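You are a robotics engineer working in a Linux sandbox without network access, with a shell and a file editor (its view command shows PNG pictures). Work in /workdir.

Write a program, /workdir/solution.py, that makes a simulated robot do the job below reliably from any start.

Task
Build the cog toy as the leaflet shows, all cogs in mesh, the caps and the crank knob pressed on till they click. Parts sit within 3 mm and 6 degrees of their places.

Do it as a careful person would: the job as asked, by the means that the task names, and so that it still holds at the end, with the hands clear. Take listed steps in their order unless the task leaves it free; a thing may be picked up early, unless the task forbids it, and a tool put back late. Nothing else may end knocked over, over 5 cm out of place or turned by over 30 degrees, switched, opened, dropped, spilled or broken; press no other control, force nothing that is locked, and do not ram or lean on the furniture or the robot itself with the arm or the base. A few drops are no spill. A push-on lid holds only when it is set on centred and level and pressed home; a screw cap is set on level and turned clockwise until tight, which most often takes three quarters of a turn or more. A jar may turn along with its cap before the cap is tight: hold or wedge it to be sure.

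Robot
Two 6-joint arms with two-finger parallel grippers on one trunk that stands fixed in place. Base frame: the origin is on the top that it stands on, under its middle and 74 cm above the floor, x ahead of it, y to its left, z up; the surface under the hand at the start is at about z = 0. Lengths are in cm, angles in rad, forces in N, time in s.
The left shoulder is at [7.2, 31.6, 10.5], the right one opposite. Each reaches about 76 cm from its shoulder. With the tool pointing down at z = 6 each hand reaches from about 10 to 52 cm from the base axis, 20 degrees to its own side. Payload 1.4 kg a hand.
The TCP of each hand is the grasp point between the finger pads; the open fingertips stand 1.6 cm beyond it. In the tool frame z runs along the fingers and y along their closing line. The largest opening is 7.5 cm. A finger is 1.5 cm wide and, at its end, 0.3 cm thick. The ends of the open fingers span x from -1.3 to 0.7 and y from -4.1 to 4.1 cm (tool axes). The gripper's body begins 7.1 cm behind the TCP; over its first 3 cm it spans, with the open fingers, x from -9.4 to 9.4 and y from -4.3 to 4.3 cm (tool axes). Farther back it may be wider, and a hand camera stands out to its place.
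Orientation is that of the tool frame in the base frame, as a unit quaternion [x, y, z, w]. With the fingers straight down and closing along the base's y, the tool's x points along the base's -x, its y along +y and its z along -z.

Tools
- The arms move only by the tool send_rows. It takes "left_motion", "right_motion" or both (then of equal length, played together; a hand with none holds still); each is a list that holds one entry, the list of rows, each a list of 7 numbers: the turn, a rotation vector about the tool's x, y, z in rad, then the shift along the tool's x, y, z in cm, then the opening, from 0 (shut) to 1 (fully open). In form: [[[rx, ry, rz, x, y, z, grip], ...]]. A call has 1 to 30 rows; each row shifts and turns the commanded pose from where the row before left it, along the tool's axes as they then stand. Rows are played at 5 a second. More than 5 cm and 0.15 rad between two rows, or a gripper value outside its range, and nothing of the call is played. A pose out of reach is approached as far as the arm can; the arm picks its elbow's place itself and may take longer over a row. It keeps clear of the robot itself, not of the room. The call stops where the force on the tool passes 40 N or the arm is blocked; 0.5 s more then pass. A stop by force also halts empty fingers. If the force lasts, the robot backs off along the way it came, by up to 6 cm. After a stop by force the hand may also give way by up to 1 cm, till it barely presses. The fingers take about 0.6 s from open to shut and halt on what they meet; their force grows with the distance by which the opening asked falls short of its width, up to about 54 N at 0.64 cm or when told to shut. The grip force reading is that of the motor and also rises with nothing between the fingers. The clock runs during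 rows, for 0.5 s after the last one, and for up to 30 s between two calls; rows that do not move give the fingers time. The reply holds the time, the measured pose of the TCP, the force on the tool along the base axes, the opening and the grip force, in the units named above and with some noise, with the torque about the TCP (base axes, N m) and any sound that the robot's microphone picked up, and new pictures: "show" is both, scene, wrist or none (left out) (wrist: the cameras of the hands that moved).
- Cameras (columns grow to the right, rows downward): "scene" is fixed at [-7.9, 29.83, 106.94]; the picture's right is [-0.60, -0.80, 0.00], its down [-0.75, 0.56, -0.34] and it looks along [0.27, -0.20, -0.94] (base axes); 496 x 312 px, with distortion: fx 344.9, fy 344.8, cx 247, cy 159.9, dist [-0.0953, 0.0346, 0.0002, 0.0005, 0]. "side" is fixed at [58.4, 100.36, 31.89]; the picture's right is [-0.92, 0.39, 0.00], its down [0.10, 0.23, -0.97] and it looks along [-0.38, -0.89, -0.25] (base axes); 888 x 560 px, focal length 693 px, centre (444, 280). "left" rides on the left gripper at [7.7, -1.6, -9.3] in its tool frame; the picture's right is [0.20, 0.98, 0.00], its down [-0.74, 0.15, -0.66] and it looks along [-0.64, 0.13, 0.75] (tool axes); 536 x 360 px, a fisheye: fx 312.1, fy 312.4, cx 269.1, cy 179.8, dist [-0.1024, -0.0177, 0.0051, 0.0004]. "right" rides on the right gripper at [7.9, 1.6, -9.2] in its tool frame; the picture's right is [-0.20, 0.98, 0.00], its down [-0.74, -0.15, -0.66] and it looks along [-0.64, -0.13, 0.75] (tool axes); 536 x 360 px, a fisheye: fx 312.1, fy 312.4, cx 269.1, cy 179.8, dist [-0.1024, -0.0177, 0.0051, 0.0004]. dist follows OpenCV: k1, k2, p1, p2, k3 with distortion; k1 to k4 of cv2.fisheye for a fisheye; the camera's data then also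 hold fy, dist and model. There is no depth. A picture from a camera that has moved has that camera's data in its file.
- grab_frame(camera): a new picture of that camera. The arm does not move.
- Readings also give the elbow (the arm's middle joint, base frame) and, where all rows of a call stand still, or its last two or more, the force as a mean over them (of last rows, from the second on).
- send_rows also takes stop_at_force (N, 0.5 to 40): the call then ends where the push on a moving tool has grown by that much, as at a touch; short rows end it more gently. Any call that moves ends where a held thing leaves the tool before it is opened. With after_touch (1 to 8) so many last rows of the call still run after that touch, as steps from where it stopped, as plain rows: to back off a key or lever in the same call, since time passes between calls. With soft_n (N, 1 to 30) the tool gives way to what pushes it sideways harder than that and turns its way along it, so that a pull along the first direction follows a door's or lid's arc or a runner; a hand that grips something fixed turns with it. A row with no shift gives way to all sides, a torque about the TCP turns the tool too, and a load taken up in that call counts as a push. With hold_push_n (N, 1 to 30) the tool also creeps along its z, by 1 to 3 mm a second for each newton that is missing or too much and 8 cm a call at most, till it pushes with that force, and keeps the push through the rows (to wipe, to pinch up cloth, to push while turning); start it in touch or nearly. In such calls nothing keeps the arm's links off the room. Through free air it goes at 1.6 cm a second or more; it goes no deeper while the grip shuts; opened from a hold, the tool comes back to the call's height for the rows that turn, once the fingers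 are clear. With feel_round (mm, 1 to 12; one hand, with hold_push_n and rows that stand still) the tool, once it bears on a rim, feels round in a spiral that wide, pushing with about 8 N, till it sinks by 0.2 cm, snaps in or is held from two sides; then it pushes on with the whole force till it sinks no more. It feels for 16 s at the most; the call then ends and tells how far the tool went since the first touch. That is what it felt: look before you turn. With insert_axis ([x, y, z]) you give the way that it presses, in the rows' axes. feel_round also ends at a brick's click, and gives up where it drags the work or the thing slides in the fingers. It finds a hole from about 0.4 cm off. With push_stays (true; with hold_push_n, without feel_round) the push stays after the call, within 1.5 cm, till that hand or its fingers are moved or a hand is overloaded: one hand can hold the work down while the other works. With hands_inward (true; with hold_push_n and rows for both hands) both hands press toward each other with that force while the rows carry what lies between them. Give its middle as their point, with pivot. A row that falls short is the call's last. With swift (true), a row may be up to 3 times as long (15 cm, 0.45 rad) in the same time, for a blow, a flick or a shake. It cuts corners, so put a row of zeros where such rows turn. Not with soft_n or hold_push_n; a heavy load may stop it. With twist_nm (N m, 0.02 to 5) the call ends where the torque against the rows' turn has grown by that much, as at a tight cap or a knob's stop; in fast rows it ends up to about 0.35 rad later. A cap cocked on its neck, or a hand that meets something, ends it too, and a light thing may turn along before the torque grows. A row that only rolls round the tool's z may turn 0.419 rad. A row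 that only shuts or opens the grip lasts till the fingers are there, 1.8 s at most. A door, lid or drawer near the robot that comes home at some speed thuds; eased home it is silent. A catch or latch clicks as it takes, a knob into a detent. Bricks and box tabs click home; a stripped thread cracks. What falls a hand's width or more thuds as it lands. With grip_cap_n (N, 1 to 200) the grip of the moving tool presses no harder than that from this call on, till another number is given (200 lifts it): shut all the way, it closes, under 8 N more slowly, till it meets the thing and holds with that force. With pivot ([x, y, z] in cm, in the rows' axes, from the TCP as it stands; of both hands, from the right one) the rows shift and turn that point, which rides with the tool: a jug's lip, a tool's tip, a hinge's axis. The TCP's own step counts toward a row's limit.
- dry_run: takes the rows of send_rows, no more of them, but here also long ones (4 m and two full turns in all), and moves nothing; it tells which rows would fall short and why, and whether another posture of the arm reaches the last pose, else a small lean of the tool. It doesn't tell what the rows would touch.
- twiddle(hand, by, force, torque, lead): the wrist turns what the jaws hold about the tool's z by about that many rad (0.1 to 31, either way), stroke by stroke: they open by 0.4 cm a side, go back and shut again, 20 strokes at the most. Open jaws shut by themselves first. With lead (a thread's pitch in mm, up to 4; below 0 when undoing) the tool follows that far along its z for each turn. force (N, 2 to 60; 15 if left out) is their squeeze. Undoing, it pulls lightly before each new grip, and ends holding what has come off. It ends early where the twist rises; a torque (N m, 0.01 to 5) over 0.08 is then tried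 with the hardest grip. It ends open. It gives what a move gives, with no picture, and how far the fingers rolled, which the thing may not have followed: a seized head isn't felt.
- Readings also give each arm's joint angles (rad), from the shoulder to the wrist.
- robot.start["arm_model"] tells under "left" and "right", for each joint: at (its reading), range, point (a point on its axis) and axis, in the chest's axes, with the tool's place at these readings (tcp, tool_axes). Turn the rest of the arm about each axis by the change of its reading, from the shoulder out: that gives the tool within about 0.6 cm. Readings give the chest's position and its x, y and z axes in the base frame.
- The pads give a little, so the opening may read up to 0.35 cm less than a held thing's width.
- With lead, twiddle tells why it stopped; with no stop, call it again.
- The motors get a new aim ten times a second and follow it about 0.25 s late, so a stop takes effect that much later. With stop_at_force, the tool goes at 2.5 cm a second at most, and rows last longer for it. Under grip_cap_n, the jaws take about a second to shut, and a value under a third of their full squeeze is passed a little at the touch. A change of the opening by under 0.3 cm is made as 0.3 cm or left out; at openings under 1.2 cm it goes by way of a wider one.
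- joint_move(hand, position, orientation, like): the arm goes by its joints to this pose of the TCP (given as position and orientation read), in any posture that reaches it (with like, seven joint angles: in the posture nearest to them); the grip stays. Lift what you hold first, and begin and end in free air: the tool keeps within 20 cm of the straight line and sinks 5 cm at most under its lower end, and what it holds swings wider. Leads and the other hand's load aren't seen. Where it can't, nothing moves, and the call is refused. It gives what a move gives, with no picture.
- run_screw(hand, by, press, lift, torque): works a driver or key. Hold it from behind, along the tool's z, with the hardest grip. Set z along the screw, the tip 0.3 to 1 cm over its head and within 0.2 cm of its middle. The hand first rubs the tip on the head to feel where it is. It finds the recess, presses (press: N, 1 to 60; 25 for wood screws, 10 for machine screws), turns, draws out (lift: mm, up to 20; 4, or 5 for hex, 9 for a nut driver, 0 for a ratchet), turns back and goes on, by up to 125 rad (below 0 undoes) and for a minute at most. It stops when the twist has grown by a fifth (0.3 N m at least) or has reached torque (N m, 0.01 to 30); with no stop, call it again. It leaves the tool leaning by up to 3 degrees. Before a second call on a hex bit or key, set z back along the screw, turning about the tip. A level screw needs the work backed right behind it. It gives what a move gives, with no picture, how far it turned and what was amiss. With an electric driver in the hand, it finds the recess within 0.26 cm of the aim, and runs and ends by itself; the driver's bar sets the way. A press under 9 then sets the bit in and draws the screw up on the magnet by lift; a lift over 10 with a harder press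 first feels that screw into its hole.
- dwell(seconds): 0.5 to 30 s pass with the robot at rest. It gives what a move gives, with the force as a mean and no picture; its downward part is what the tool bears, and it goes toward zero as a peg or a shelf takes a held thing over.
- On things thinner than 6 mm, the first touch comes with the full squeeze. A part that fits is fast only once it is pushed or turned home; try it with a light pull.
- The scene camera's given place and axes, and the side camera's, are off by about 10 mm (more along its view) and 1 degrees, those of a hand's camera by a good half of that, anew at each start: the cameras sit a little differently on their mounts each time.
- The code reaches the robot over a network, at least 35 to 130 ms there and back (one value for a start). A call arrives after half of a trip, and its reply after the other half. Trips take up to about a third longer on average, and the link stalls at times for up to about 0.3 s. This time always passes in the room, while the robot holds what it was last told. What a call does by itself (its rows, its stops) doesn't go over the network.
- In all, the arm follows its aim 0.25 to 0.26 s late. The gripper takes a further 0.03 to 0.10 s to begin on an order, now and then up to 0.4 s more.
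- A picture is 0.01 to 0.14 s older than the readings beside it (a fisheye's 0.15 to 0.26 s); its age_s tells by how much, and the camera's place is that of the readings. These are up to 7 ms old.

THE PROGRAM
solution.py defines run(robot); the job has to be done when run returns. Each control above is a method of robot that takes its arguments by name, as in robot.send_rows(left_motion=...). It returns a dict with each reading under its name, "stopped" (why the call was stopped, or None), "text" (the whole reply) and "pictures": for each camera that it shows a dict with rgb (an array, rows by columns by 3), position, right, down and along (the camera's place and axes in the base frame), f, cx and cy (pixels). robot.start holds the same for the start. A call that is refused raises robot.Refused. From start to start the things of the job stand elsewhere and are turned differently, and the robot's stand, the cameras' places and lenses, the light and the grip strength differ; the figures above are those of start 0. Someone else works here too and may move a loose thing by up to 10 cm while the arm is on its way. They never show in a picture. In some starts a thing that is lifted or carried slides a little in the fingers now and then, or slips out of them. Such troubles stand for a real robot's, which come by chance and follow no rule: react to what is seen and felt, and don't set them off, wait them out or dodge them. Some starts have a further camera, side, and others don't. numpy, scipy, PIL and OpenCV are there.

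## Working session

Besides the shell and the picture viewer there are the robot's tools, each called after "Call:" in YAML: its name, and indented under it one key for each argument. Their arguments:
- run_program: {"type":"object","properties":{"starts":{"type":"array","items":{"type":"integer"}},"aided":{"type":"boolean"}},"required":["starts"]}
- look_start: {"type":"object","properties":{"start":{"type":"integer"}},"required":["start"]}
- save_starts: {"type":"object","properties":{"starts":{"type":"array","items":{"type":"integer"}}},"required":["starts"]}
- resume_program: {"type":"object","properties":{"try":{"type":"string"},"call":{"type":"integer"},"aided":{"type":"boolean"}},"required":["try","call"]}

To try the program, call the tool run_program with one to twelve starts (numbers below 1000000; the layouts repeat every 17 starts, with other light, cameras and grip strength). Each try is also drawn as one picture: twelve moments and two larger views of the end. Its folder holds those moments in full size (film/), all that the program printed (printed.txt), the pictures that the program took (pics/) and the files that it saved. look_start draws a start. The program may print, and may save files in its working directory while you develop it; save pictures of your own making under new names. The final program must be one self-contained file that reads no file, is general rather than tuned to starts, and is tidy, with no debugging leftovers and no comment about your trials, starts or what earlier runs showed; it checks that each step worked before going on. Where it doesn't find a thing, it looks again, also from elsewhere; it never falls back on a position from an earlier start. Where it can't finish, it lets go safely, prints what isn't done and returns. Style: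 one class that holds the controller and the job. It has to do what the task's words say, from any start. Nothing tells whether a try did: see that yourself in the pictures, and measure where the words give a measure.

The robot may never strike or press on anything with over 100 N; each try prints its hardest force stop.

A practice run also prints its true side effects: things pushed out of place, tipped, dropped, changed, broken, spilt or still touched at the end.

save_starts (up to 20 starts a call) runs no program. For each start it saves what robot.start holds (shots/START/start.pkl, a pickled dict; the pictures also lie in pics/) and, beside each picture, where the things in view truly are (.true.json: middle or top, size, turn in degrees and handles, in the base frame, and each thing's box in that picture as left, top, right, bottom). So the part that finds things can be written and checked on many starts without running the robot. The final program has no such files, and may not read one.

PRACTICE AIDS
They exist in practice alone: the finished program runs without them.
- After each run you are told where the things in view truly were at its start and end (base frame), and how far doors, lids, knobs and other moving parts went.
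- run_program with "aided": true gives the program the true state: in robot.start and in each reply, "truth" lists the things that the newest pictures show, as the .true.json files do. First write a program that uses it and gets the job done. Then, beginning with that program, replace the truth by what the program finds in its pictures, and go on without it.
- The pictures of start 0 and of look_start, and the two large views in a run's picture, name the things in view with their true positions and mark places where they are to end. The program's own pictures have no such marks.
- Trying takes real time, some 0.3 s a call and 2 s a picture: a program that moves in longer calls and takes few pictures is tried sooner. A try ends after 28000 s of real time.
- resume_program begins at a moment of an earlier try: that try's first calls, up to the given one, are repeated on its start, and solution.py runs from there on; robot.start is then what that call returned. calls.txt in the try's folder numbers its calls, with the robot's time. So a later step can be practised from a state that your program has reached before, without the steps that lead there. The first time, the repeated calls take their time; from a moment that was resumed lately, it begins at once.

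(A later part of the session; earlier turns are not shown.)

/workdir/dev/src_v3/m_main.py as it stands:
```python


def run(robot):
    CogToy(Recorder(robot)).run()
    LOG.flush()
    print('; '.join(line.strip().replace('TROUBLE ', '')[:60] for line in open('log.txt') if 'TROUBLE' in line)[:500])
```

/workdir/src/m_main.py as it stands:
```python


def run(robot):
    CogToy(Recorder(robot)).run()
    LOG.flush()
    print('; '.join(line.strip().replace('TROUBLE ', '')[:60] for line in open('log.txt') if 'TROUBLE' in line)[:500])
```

```bash
cd /workdir/src; cat build.sh; ./build.sh m_main.py; wc -l *.py ../solution.py; cat a_base.py
```

```text
#!/bin/bash
# usage: build.sh main-file
cd /workdir/src; cat a_base.py b_ctrl.py $(ls c_*.py 2>/dev/null) z_dev.py $1 > ../solution.py; python -c "compile(open('/workdir/solution.py').read(),'s','exec')"
   620 a_base.py
   356 b_ctrl.py
   412 c_1look.py
   460 c_2job.py
    26 m_dry.py
     6 m_main.py
    44 z_dev.py
  1898 ../solution.py
  3822 total
"""Builds the cog toy of the leaflet with two arms and their hand cameras.

The hand cameras survey the table; the same pictures calibrate the arms. Each part is then
measured from close by, picked, measured again in the fingers together with the board, put on
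its axle and checked. Lengths are in cm, angles in rad, poses are 4 x 4 matrices.
"""
from types import SimpleNamespace as Record

import cv2
import numpy as np
from numpy.linalg import inv, norm
from scipy.spatial.transform import Rotation

DEG = np.pi / 180

# The arm: the offset before each joint, the joint axes, and the TCP beyond the last joint.
LINKS = np.array([(0, 0, 10.51), (2, 0, 0), (0, 0, 26.4), (-6, 0, 24.5), (0, 0, 7.35), (0, 0, 0)])
AXES = np.eye(3)[[2, 1, 1, 1, 0, 2]]
TCP = np.array([4.4, 0, 16.7])
FULL_OPENING = 7.5
# Which of the seven readings are these joints, and what they read at zero.
JOINTS, JOINT_ZERO = [0, 1, 3, 4, 5, 6], np.array([0, 0, 0, 0, np.pi / 2, 0])
# What the readings do not tell, as a mean and a spread: joint offsets, the camera's mount,
# sag per N m of gravity, and backlash.
ERROR_MEAN = np.array([[0] * 6, [0] * 6, [0, .06, .07, .35, 2, 0], [-.15, 0, 0, 0, 0, -.04]]) * DEG
ERROR_SPREAD = np.array([[1.5, 1.5, 1.5, 3, 3, 3], [30, 30, 30, .7, .7, .7],
                         [.01, .1, .15, .4, .8, .8], [.1, .05, .03, .05, .1, .1]]) * DEG
STAND_SPREAD = np.array([1, 1, 1, .015, .015, .015])
# A finger's corners in the tool frame, level by level, with y counted from its pad.
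FINGER = np.array([[(.7, 0, 1.6), (.7, .3, 1.6), (-.6, .3, 1.6), (-.6, 0, 1.6)],
                   [(.7, 0, -1.3), (.7, .75, -1.3), (-3.5, .9, -1.3), (-3.5, 0, -1.3)],
                   [(.8, 0, -4.8), (.8, 2.4, -4.8), (-5.8, 2.3, -3.1), (-5.8, 0, -3.1)],
                   [(.8, 0, -6.8), (.8, 2.5, -6.8), (-9.8, 2.5, -3.5), (-9.8, 0, -3.5)]])
# Roughly what the robot keeps apart: balls on the hand, in the tool frame, and on its body,
# in the frame of the base, of the first joint or of the second. Each has its radius last.
HAND_BALLS = np.array([(-1.3, 0, -1.8, 3.3), (-2.7, 0, -7.3, 6.1), (-6.7, 0, -9.3, 5.3),
                       (7.6, 0, -9.5, 2.4), (1.8, 0, -17.3, 6.8), (-7.6, 0, -19.9, 6.2)])
BODY_BALLS = [np.array([(-1.3, 0, 2.6, 5.7), (-13.8, 0, 1.4, 10.7), (-1.4, 0, 13.6, 1.8),
                        (-9.9, 0, 30.9, 5)]),
              np.array([(.4, 0, -8.3, 5.1), (4.6, 0, -1.4, 2.6)]),
              np.array([(.8, 0, 4.9, 3.4), (0, 0, 14.8, 2.9)])]

PAD = np.array([.08, 0, 1.15])
TILTS = np.array([-25, -18, -10, 0, 10, 20, 30, 37, 44]) * DEG
TRANSIT = 12.5
HOVER = 3.5
RELAY = 2.
PATIENCE = 400.
UP = np.array([0, 0, 1.])
# The map of heights: its cell, its corner and its rows and columns.
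CELL, MAP_CORNER, MAP_SIZE = .25, np.array([-20, -90]), (720, 440)

# The toy. Axles: place on the board and height of the top.
BOARD = Record(length=29.6, width=16., corner=1.5, height=1.98)
AXLES = np.array([(-8.832, .802, 7.5), (-3.305, -1.777, 6.5), (.628, 2.897, 6.),
                  (5.213, -.32, 6.), (9.965, 2.649, 6.)])
AXLE_RADIUS = .49
BORE = .535
HUB_RADIUS = 1.26
DISC = 1.18
PINION = Record(teeth=8, foot=1.5)
PIN = Record(offset=2.75, radius=.37, height=.95)
TOOTH = ((-.552, .325), (0, .281), (.388, .133))
# Width is where the fingers hold a part, and tips how high above its foot they end.
KINDS = {
    'short spacer': Record(colour='white', radius=1., height=.9, teeth=0, width=2., tips=.12),
    'tall spacer': Record(colour='black', radius=1., height=2.4, teeth=0, width=2., tips=1.),
    'cap': Record(colour='orange', radius=1.04, height=1.5, teeth=0, width=2.08, tips=.4),
    'knob': Record(colour='wood', radius=.9, height=4., teeth=0, width=1.8, tips=2.4),
    'red cog': Record(colour='red', radius=4.4, height=2.2, teeth=16, width=2.52, tips=1.36),
    'yellow cog': Record(colour='yellow', radius=3.9, height=2.7, teeth=14, width=4.78, tips=1.5),
    'green cog': Record(colour='green', radius=2.9, height=2.2, teeth=10, width=2.52, tips=1.36),
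    'blue cog': Record(colour='blue', radius=3.4, height=2.2, teeth=12, width=2.52, tips=1.36),
    'purple cog': Record(colour='purple', radius=2.9, height=2.2, teeth=10, width=2.52, tips=1.36),
}
PRESSED = ('cap', 'knob')
# The leaflet's steps: the part, its axle and the height at which it ends.
SEAT = BOARD.height + .9
STEPS = [Record(kind=kind, axle=axle, height=height) for kind, axle, height in (
    [('short spacer', axle, BOARD.height) for axle in (1, 2, 3, 4)]
    + [('tall spacer', 0, BOARD.height), ('green cog', 2, SEAT), ('yellow cog', 1, SEAT),
       ('blue cog', 3, SEAT), ('purple cog', 4, SEAT), ('red cog', 0, BOARD.height + 2.4)]
    + [('cap', axle, AXLES[axle, 2] - .85) for axle in range(5)]
    + [('knob', 0, BOARD.height + 2.4 + DISC)])]
# The cog that each one meshes with when it is put on, and that one's teeth at its level.
MATES = {'yellow cog': ('green cog', 10), 'blue cog': ('green cog', 10),
         'purple cog': ('blue cog', 12), 'red cog': ('yellow cog', PINION.teeth)}
LEAFLET = Record(width=42., lean=27 * DEG, wall=18.)

# Hand poses that between them show the whole table: bearing, reach, height, tilt and roll.
SURVEY = [(-70, 20, 14, 0, -50), (-30, 20, 14, 10, -50), (-10, 20, 14, 20, -50),
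          (20, 20, 14, 20, -50), (30, 24, 14, 20, -50), (50, 24, 14, 0, -80), (40, 20, 14, 0, 50),
          (40, 20, 14, 0, 80), (30, 24, 14, 0, 50), (-10, 20, 14, 20, 50), (-40, 20, 14, 0, 80)]

# Colours as log red/green, log blue/green and log brightness, each relative to the table.
PALETTE = [('table', 0, 0, 0), ('table', 0, .04, -.45), ('white', .11, .12, .3),
           ('white', .17, .13, -.15), ('black', .08, .08, -1.15), ('black', .17, .18, -.65),
           ('wood', .31, -.15, .15),
           ('wood', .41, -.24, -.45), ('wood', .17, -.1, .3), ('orange', .67, -.52, -.1),
           ('orange', .8, -.65, -.6), ('orange', .55, -.34, 0),
           ('red', .9, .07, -.45), ('red', 1.2, 0, -1.1), ('yellow', .34, -.7, 0),
           ('yellow', .45, -1.2, -.6), ('green', -.33, -.3, -.35), ('green', -.55, -.55, -.9),
           ('blue', -.27, .6, -.5), ('purple', .47, .72, -.7)]
COLOURS = ['hidden'] + sorted({entry[0] for entry in PALETTE})


# ---------------------------------------------------------------- poses and the arm's geometry

def pose(shift=(0, 0, 0), turn=(0, 0, 0)):
    """Poses from shifts and rotation vectors, singly or stacked."""
    shift, turn = np.broadcast_arrays(np.array(shift, float), np.array(turn, float))
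    out = np.zeros(shift.shape[:-1] + (4, 4))
    matrices = Rotation.from_rotvec(turn.reshape(-1, 3).copy()).as_matrix()
    out[..., :3, :3] = matrices.reshape(shift.shape + (3,))
    out[..., :3, 3] = shift
    out[..., 3, 3] = 1
    return out


def about(axis, angle):
    """A turn about the axis 'x', 'y' or 'z'."""
    return pose(turn=np.multiply.outer(angle, np.eye(3)['xyz'.index(axis)]))


def raised(frame, height):
    return pose(np.multiply.outer(height, (0, 0, 1))) @ frame


def gap(to, origin):
    """The shift and the turn, along the base axes, that lead from one pose to another."""
    turn = to[..., :3, :3] @ np.swapaxes(origin[..., :3, :3], -1, -2)
    vector = Rotation.from_matrix(turn.reshape(-1, 3, 3)).as_rotvec().reshape(turn.shape[:-1])
    return np.concatenate([to[..., :3, 3] - origin[..., :3, 3], vector], -1)


def moved(frame, step):
    """The pose after such a shift and turn."""
    out = pose(turn=step[..., 3:]) @ frame
    out[..., :3, 3] = frame[..., :3, 3] + step[..., :3]
    return out


def apply(frame, points):
    return points @ np.swapaxes(frame[..., :3, :3], -1, -2) + frame[..., None, :3, 3]


def unit(vectors):
    return vectors / (norm(vectors, axis=-1, keepdims=True) + 1e-12)


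def wrap(angle, period=2 * np.pi):
    return (angle + period / 2) % period - period / 2


def heading(frame):
    """The turn about the vertical of a thing that stands or lies, told by its y axis."""
    return np.arctan2(-frame[..., 0, 1], frame[..., 1, 1])


def slant(tool):
    """How far a z axis is from pointing straight down."""
    return np.arccos((-tool[..., 2, 2]).clip(-1, 1))


def joint_frames(foot, angles):
    """The frames of the six joints and, last, that of the TCP."""
    links = pose(LINKS, AXES * angles[..., None])
    frames = [pose(foot)]
    for joint in range(6):
        frames.append(frames[-1] @ links[..., joint, :, :])
    return frames[1:] + [frames[-1] @ pose(TCP)]


def forward(foot, angles):
    return joint_frames(foot, angles)[-1]


def inverse(foot, tool):
    """The joint angles for tool poses; not a number where the arm is too short."""
    wrist = tool[..., :3, 3] - tool[..., :3, :3] @ TCP - foot
    swing = np.arctan2(wrist[..., 1], wrist[..., 0])
    rest = about('z', -swing) @ tool
    pitch = np.arctan2(rest[..., 0, 2], rest[..., 2, 2]) % (2 * np.pi)
    out = norm(wrist[..., :2], axis=-1) - LINKS[1, 0] - LINKS[4, 2] * np.sin(pitch)
    up = wrist[..., 2] - LINKS[0, 2] - LINKS[4, 2] * np.cos(pitch)
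    upper, fore = LINKS[2, 2], norm(LINKS[3])
    cosine = (out ** 2 + up ** 2 - upper ** 2 - fore ** 2) / (2 * upper * fore)
    bend = np.arccos(np.where(np.abs(cosine) < .97, cosine, np.nan))
    shoulder = np.arctan2(out, up) - np.arctan2(fore * np.sin(bend), upper + fore * np.cos(bend))
    elbow = bend - np.arctan2(LINKS[3, 0], LINKS[3, 2])
    return np.stack([swing, shoulder, elbow, pitch - shoulder - elbow,
                     -np.arcsin(rest[..., 1, 2].clip(-1, 1)),
                     np.arctan2(rest[..., 1, 0], rest[..., 1, 1])], -1)


def gravity_torques(angles):
    """What the arm's own weight puts on each joint, in N m."""
    frames = joint_frames((0, 0, 0), angles)
    at = [frame[..., :3, 3] for frame in frames]
    masses = [(1, 1.3, (at[1] + at[2]) / 2), (2, 1., (at[2] + at[3]) / 2), (3, .6, at[4]),
              (5, .9, apply(frames[6], np.array([[-3., 0, -9]]))[..., 0, :])]
    return np.stack([sum((np.cross(centre - at[joint], (0, 0, -.0981 * mass))
                          * (frames[joint][..., :3, :3] @ AXES[joint])).sum(-1)
                         for last, mass, centre in masses if last >= joint)
                     for joint in range(6)], -1)


def body_room(foot, angles):
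    """About how much nearer the robot would let the hand come to its body."""
    frames = joint_frames(foot, angles)
    hand = apply(frames[-1], HAND_BALLS[:, :3])[..., None, :]
    return np.min([(norm(hand - apply(frame, balls[:, :3])[..., None, :, :], axis=-1)
                    - HAND_BALLS[:, 3:] - balls[:, 3]).min((-1, -2))
                   for frame, balls in zip([np.eye(4), *frames], BODY_BALLS)], 0)


def finger_corners(opening):
    """Both fingers' corners, as (finger, level, corner, xyz)."""
    one = FINGER + (0, opening / 2, 0)
    return np.array([one, one * (1, -1, 1)])


def hand_points(opening):
    """Points on the hand in the tool frame, each with the room to be kept below it."""
    corners = finger_corners(opening)
    flank = np.linspace(corners[:, :, 1], corners[:, :, 2], 4, axis=2)
    corners = np.concatenate([corners[:, :, [0, 3]], flank], 2)
    edges = np.linspace(corners[:, :-1], corners[:, 1:], 4, endpoint=False).reshape(-1, 3)
    block = [(x, y, z) for x, z, half in ((9.4, -8, 3), (6.5, -7.6, 3), (9.4, -10.5, 3), (-9.4, -9, 4))
             for y in (-half, 0, half)]
    points = np.vstack([edges, corners[:, -1].reshape(-1, 3), block])
    return np.c_[points, (.2 * (1.6 - points[:, 2])).clip(0, .6)]


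def wrist_points(frames):
    """Points on the wrist's motor, which stands out behind the roll axis, and on its sides."""
    return apply(frames[3], np.array([(-8.5, y, z) for y in (-3, 3) for z in (3.5, 11)]
                                     + [(-4, 0, 0), (0, -4.5, 7), (0, 4.5, 7)], float))


# ---------------------------------------------------------------- models of the things

def circle(radius, sides=32):
    angle = np.arange(sides) * 2 * np.pi / sides
    return radius * np.c_[np.cos(angle), np.sin(angle)] / np.cos(np.pi / sides) ** .5


def toothed(teeth):
    flank = np.array([(teeth / 4 + out, -half) for out, half in TOOTH])
    flank[0, 0] = np.sqrt(flank[0, 0] ** 2 - flank[0, 1] ** 2)
    tooth = np.vstack([flank, flank[::-1] * (1, -1)])
    return np.vstack([tooth @ turn[:2, :2].T
                      for turn in about('z', np.arange(teeth) * 2 * np.pi / teeth)])


def board_outline():
    inner = np.array([BOARD.length, BOARD.width]) / 2 - BOARD.corner
    arcs = []
    for quarter, signs in enumerate(((1, 1), (-1, 1), (-1, -1), (1, -1))):
        angle = (quarter + np.linspace(0, 1, 6)) * np.pi / 2
        arcs.append(inner * signs + BOARD.corner * np.c_[np.cos(angle), np.sin(angle)])
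    sides = [np.linspace(arcs[i][-1], arcs[(i + 1) % 4][0], (46, 24)[i % 2])[1:-1]
             for i in range(4)]
    return np.vstack([piece for pair in zip(arcs, sides) for piece in pair])


def solid(outline, bottom, top, at=(0, 0), rounding=0., chamfer=0., levels=3, hole=0.):
    """An upright prism. Each sample of its edges holds a point, a tangent, the normals of the
    two faces that meet there, and whether it is sharp enough to show inside the silhouette."""
    profile = [(0, bottom)]
    if rounding:
        profile += [(rounding * (1 - np.cos(a)), top - rounding * (1 - np.sin(a)))
                    for a in np.linspace(0, np.pi / 2, 5)]
    else:
        profile += [(0, top - chamfer), (chamfer, top)] if chamfer else [(0, top)]
    following = np.roll(outline, -1, 0)
    along = np.c_[unit(following - outline), np.zeros(len(outline))]
    out, up = np.cross(along, (0, 0, 1)), np.array([0, 0, 1.]) + 0 * along
    middles = np.c_[(outline + following) / 2 + at, np.zeros(len(outline))]
    corners = np.c_[outline + at, np.zeros(len(outline))]
    slopes = unit(np.diff(profile, axis=0))
    faces = [-up] + [rise * out + inset * up for inset, rise in slopes] + [up]
    samples = [(middles - inset * out + z * up, along, faces[i], faces[i + 1],
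                up * (i == 0 or not rounding)) for i, (inset, z) in enumerate(profile)]
    samples += [(corners + z * up, up, out, np.roll(out, 1, 0), 0 * up)
                for z in np.linspace(bottom, profile[1][1], 2 * levels + 1)[1::2]]
    rim = np.vstack([corners, middles])[:, :2] - at
    return Record(edges=np.hstack(samples).transpose(1, 0, 2), at=np.array(at, float), hole=hole,
                  bottom=bottom, top=top - .4 * (rounding + chamfer),
                  bearings=np.arctan2(rim[:, 1], rim[:, 0]), radii=norm(rim, axis=1))


def mouth(radius, height):
    """The edge of a hole, which shows wherever no solid hides it."""
< truncated lines 308-319 >
...(spec.radius), 0, spec.height, rounding=.34), mouths[0]]
    if kind == 'knob':
        return [solid(circle(spec.radius), 0, spec.height, rounding=.3, levels=8),
                mouth(PIN.radius, 0)]
    if not spec.teeth:
        return [solid(circle(spec.radius), 0, spec.height, hole=BORE)] + mouths
    upper = [solid(circle(HUB_RADIUS), DISC, spec.height, levels=2)]
    if kind == 'yellow cog':
        upper = [solid(toothed(PINION.teeth), PINION.foot, spec.height, levels=1)]
    if kind == 'red cog':
        upper += [solid(circle(PIN.radius, 12), DISC, DISC + PIN.height, (PIN.offset, 0), chamfer=.1)]
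    return [solid(toothed(spec.teeth), 0, DISC, levels=1)] + upper + mouths


def board_model():
    return [solid(board_outline(), 0, BOARD.height, levels=1)] + [
        solid(circle(AXLE_RADIUS, 16), BOARD.height, top, (x, y), chamfer=.15, levels=7)
        for x, y, top in AXLES]


def solids(shape):
    return [body for body in shape if body.radii is not None]


def placed(shape, seat):
    """A model's solids as they stand at an upright pose."""
    return [Record(edges=body.edges @ seat[:3, :3].T + np.outer((1, 0, 0, 0, 0), seat[:3, 3]),
                   at=seat[:2, :2] @ body.at + seat[:2, 3], bearings=body.bearings + heading(seat),
                   radii=body.radii, hole=body.hole, bottom=body.bottom + seat[2, 3],
                   top=body.top + seat[2, 3])
            for body in solids(shape)]


def drum(body, margin=0.):
    """Points on the two rims of the cylinder round a solid."""
    rim = circle(body.radii.max() + margin, 16) + body.at
    return np.array([(x, y, z) for x, y in rim for z in (body.bottom, body.top)])


def flipped(kind):
    return raised(about('x', np.pi), KINDS[kind].height)


def twins(kind):
    """The turns of a part after which it looks the same, or nearly."""
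    spec = KINDS[kind]
    if spec.teeth:
        return about('z', np.arange(spec.teeth) * 2 * np.pi / spec.teeth)
    return np.array([np.eye(4), flipped(kind)])


def nearest_twin(kind, frame, like):
    frames, column = frame @ twins(kind), 0 if KINDS[kind].teeth else 2
    return frames[(frames[:, :3, column] @ like[:3, column]).argmax()]


def needed(kind, done=0):
    """How many parts of a kind the steps after so many call for."""
    return sum(step.kind == kind for step in STEPS[done:])


def opening_for(kind, aside):
    """How wide the fingers open to take a part that is so far from their middle."""
    return min(FULL_OPENING, KINDS[kind].width + 1.6 + 2 * abs(aside))


def middle_of(kind, frame):
    return frame[..., :3, 3] + frame[..., :3, 2] * KINDS[kind].height / 2


def lowest_of(kind, frame):
    """The height of a part's lowest point."""
    spec, cos = KINDS[kind], frame[2, 2]
    return frame[2, 3] + min(0, spec.height * cos) - spec.radius * np.sqrt(max(0, 1 - cos ** 2))


def posture(frame):
    return 'upright' if frame[2, 2] > .6 else 'inverted' if frame[2, 2] < -.6 else 'lying'


def resting(kind, spot, yaw, lean):
    """The pose of a part that touches a spot, its axis leaning so far from the vertical."""
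    spec = KINDS[kind]
    middle = spec.height / 2 * np.abs(np.cos(lean)) + spec.radius * np.abs(np.sin(lean))
    return (raised(pose(spot), middle) @ about('z', yaw) @ about('y', lean)
            @ pose((0, 0, -spec.height / 2)))


def loose(shift, turn, lift=0., lean=0.):
    """The covariance of a thing that may have slid and turned on what it stands on."""
    return np.diag(np.square([shift, shift, lift, lean, lean, turn]))


def first_hit(shape, eye, rays):
    """How far rays from the eye go before they meet one of the solids."""
    nearest = np.full(len(rays), np.inf)
    rise = np.where(np.abs(rays[:, 2]) < 1e-9, 1e-9, rays[:, 2])
    flat = (rays[:, :2] ** 2).sum(1) + 1e-12
    for body in solids(shape):
        start = eye[:2] - body.at
        middle = -(rays[:, :2] @ start) / flat
        half = np.sqrt(np.maximum(middle ** 2 - (start @ start - body.radii.max() ** 2) / flat, 0))
        ends = np.sort([(body.bottom - eye[2]) / rise, (body.top - eye[2]) / rise], 0)
        enter = np.maximum(np.maximum(ends[0], middle - half), 0)
        leave = np.minimum(ends[1], middle + half)
        which = np.flatnonzero(leave > enter)
        run = enter[which, None] + (leave - enter)[which, None] * np.linspace(.02, .98, 12)
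        x, y = (start[i] + run * rays[which, i, None] for i in (0, 1))
        rim = np.interp(np.arctan2(y, x), body.bearings, body.radii, period=2 * np.pi)
        inside = (np.hypot(x, y) + .02 < rim) & (np.hypot(x, y) > 1.06 * body.hole)
        nearest[which] = np.minimum(nearest[which], np.where(inside, run, np.inf).min(1))
    return nearest


def in_sight(points, eye, things):
    """Which points none of these things, given as (shape, pose), hides from the eye."""
    rays = points - eye
    hits = [first_hit(shape, apply(inv(at), eye[None])[0], unit(rays) @ at[:3, :3])
            for shape, at in things]
    return np.min(hits, 0) > norm(rays, axis=1) - .25


def visible_edges(shape, frame, eye, others=()):
    """The edge samples that an eye sees: points, tangents and outward directions in the thing's
    frame, and which of them lie on a silhouette."""
    points, tangents, one, two, sharp = np.vstack([b.edges for b in shape]).transpose(1, 0, 2)
    toward = apply(inv(frame), eye[None]) - points
    fronts = [(toward * normal).sum(1) >= 0 for normal in (one, two)]
    outline = fronts[0] != fronts[1]
    keep = np.flatnonzero(outline | (fronts[0] & (sharp[:, 2] > 0)))
    keep = keep[in_sight(apply(frame, points[keep]), eye, [(shape, frame), *others])]
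    return points[keep], tangents[keep], (one + two)[keep], outline[keep]


# ---------------------------------------------------------------- pictures

def stretch(lens, angle):
    """The radius at which the fisheye shows a ray at this angle from its axis."""
    return angle * np.polyval([*lens['dist'][::-1], 1], angle ** 2)


def project(lens, points):
    """The pixels of points given in the camera's frame."""
    radius = np.hypot(points[..., 0], points[..., 1]) + 1e-9
    angle = np.arctan2(radius, points[..., 2])
    scale = np.where(angle < 1.25, stretch(lens, angle), 9) / radius
    return points[..., :2] * scale[..., None] * (lens['f'], lens['fy']) + (lens['cx'], lens['cy'])


def unproject(lens, pixels):
    """The unit rays of pixels, in the camera's frame."""
    flat = (np.asarray(pixels, float) - (lens['cx'], lens['cy'])) / (lens['f'], lens['fy'])
    table = np.linspace(0, 1.25, 500)
    angle = np.interp(norm(flat, axis=-1), stretch(lens, table), table)[..., None]
    return np.concatenate([np.sin(angle) * unit(flat), np.cos(angle)], -1)


def pixels_of(view, points):
    return project(view.lens, apply(inv(view.camera), points))


def lookup(image, pixels):
    """The image's values at these pixels; zero outside it."""
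    column, row = np.moveaxis(np.rint(pixels).astype(int), -1, 0)
    inside = (column >= 0) & (column < image.shape[1]) & (row >= 0) & (row < image.shape[0])
    return (image[row * inside, column * inside].T * inside.T).T


def shows(view, *colours):
    return np.isin(view.labels, [COLOURS.index(colour) for colour in colours])


def tones(rgb):
    logs = np.log(cv2.GaussianBlur(rgb, (0, 0), .8) + 4)
    return np.dstack([logs[..., 0] - logs[..., 1], logs[..., 2] - logs[..., 1], logs.mean(2)])


def table_chroma(views):
    """The commonest chroma of the ground right before the robot."""
    spots = np.dstack([*np.mgrid[8:45, -30:31], np.zeros((37, 61))])
    seen = np.vstack([lookup(tones(view.rgb), pixels_of(view, spots)).reshape(-1, 3) for view in views])
    seen = seen[seen[:, 2] > 4.3, :2]
    chroma = np.median(seen, 0)
    for width in (.16, .1, .07):
        chroma = np.median(seen[norm(seen - chroma, axis=1) < width], 0)
    return chroma


def classify(rgb, usable, chroma):
    """Each pixel's colour name as an index, given about the table's chroma."""
    tone = tones(rgb)
    coarse, fit = tone[::4, ::4], usable[::4, ::4] & (tone[::4, ::4, 2] > 4)
    for width in (.06, .07):
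        table = fit & (norm(coarse[..., :2] - chroma, axis=2) < width)
        if table.sum() > 150:
            chroma = np.median(coarse[table][:, :2], 0)
    weight = table.astype(np.float32)
    overall = np.median(coarse[table if table.sum() > 150 else fit][:, 2])
    local = ((cv2.GaussianBlur(coarse[..., 2] * weight, (0, 0), 6) + .01 * overall)
             / (cv2.GaussianBlur(weight, (0, 0), 6) + .01))
    tone[..., :2] -= chroma
    tone[..., 2] -= cv2.resize(local, rgb.shape[1::-1])
    scale = np.float32([1, 1, .16])
    marks = np.float32([entry[1:] for entry in PALETTE])
    nearest = (tone @ (2 * marks * scale).T - marks ** 2 @ scale).argmax(2)
    names = np.uint8([COLOURS.index(entry[0]) for entry in PALETTE])
    return names[nearest] * usable


def find_edges(image, pixels, normals, width):
    """The offset and the strength of the best edge along each normal. In a one-channel image
    only a fall counts."""
    step = .5 if width < 8 else 1.
    run = np.arange(-width - 3 * step, width + 3.2 * step, step)
    spots = (pixels[:, None] + normals[:, None] * run[:, None]).astype(np.float32)
    side = np.float32(.7 * normals[:, None, ::-1] * (1, -1))
    profile = sum(cv2.remap(image, spots + k * side, None, cv2.INTER_CUBIC,
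                            borderMode=cv2.BORDER_REPLICATE) for k in (-1, 0, 1)) / 3
    change = (profile[:, 3:] + profile[:, 2:-1] - profile[:, 1:-2] - profile[:, :-3]) / 2
    strength = norm(change, axis=2) if change.ndim == 3 else np.maximum(-change, 0)
    offsets = (run[2:-3] + run[3:-2]) / 2
    before, at, after = strength[:, :-2], strength[:, 1:-1], strength[:, 2:]
    score = at * (at >= before) * (at >= after) * np.exp(-.5 * (offsets / width) ** 2)
    best = np.arange(len(score)), score.argmax(1)
    vertex = (before - after)[best] / ((before + after - 2 * at)[best] - 1e-9)
    return offsets[best[1]] + step / 2 * vertex.clip(-2, 2), at[best] * (score[best] > 0)


def view_noise(view, frame, slack=1.):
    """The covariance that a picture's own uncertain place gives the pose of a thing in it."""
    lever = np.eye(6)
    lever[:3, 3:] = np.cross(frame[:3, 3] - view.camera[:3, 3], np.eye(3))
    return lever * (slack * np.repeat((.06, .002), 3)) ** 2 @ lever.T


def fit(view, shape, frame, covariance, coarse=(), fine=(2.5, 1.5, 1.2), region=None, others=()):
    """Fits a model to a picture: with the coarse widths its silhouette to a region, then with
    the fine ones all its edges to the colours. None where too little of it is in sight."""
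    prior, guess = np.eye(7) / .3 ** 2, frame
    prior[:6, :6] = inv(covariance + 1e-10 * np.eye(6))
    if len(coarse):
        region = cv2.GaussianBlur(region.astype(np.float32) * 60, (0, 0), 1)
    bias, edges, seen_at = 0., None, None
    for count, width in enumerate((*coarse, *fine)):
        rough = count < len(coarse)
        if edges is None or norm(gap(frame, seen_at) * (1, 1, 1, 5, 5, 5)) > .3:
            edges, seen_at = visible_edges(shape, frame, view.camera[:3, 3], others), frame
        points, tangents, outward = (vectors @ frame[:3, :3].T for vectors in edges[:3])
        around = pixels_of(view, points + frame[:3, 3] + .01 * np.eye(4)[:, None, 1:])
        pixels, slopes = around[0], (around[1:] - around[0]).transpose(1, 2, 0) / .01
        normals = unit((slopes @ tangents[..., None])[:, ::-1, 0] * (1, -1))
        pull = (normals[..., None] * slopes).sum(1)
        sign = np.where((pull * outward).sum(1) < 0, -1, 1)[:, None]
        use = lookup(view.clear, pixels) & (edges[3] | (not rough))
        if use.sum() < 12:
            return None
        normals, pull, points = (normals * sign)[use], (pull * sign)[use], points[use]
        offset, strength = find_edges(region if rough else view.rgb, pixels[use], normals, width)
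        rows = np.c_[pull, np.cross(points, pull), edges[3][use]]
        trust = np.minimum(strength / 12, 1) * min(1, 80 / use.sum()) / (1.5 if rough else .5) ** 2
        offset = offset - bias * rows[:, 6]
        state, step = np.r_[gap(frame, guess), bias], np.zeros(7)
        for scale in (width, width / 2, max(width / 4, .4)):
            weight = trust / (1 + ((offset - rows @ step) / scale) ** 2)
            normal, gradient = rows.T * weight @ rows, rows.T @ (weight * offset)
            step = np.linalg.solve(normal + prior, gradient - prior @ state)
        frame, bias = moved(frame, step[:6]), bias + step[6]
    left = offset - rows @ step
    agree = (np.abs(left) < (2 if rough else .8)) * np.minimum(strength / 6, 1)
    # What the picture alone says of the pose, as an offset from the result and its covariance.
    alone = inv(normal + np.diag(np.array([3, 3, 3, .3, .3, .3, .3]) ** -2.))
    return Record(pose=frame, support=agree.mean(), count=int(use.sum()),
                  share=use.sum() / len(use), offset=(alone @ (gradient - normal @ step))[:6],
                  covariance=alone[:6, :6], spread=inv(normal + prior)[:6, :6],
                  outline=(agree @ edges[3][use]) / max(edges[3][use].sum(), 1),
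                  pixels=pixels[use], agree=agree)


def from_above(views, height, *colours):
    """A map, in cells twice the usual size, of how often a spot showed these colours."""
    x, y = np.indices(np.array(MAP_SIZE) // 2)[::-1] * 2 * CELL + MAP_CORNER[:, None, None]
    spots = np.dstack([x, y, np.full(x.shape, height)])
    votes, looks = 0. * x, .2
    for view in views:
        pixels = pixels_of(view, spots)
        weight = lookup(view.clear, pixels) * (40 / norm(spots - view.camera[:3, 3], axis=2)) ** 2
        votes, looks = votes + weight * lookup(shows(view, *colours), pixels), looks + weight
    return votes / looks


def best_rectangle(layers, pattern, headings):
    """The score and the pose at which a pattern, one mask of x and y for each layer of such a
    map, covers most of them."""
    x, y = np.meshgrid(*[np.arange(-24, 24.1, 2 * CELL)] * 2)
    results = []
    for angle in headings:
        cos, sin = np.cos(angle), np.sin(angle)
        masks = pattern(cos * x + sin * y, cos * y - sin * x)
        score = sum(cv2.filter2D(np.float32(layer), -1, np.float32(mask / mask.sum()),
                                 borderType=cv2.BORDER_CONSTANT) for layer, mask in zip(layers, masks))
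        _, top, _, where = cv2.minMaxLoc(score)
        results.append((top, *where, angle))
    top, *cell, angle = max(results)
    return top, pose((*(MAP_CORNER + 2 * CELL * np.array(cell)), 0), angle * UP)


def stamp(ground, points, top):
    """Raises a map of heights to this top within the hull of these points."""
    hull = cv2.convexHull(np.int32((points[:, :2] - MAP_CORNER) / CELL + .5))
    patch = cv2.fillConvexPoly(np.zeros(MAP_SIZE, np.uint8), hull, 1)
    np.maximum(ground, top, out=ground, where=patch > 0)


def height_at(ground, spots):
    return lookup(ground, (spots[..., :2] - MAP_CORNER) / CELL)
```

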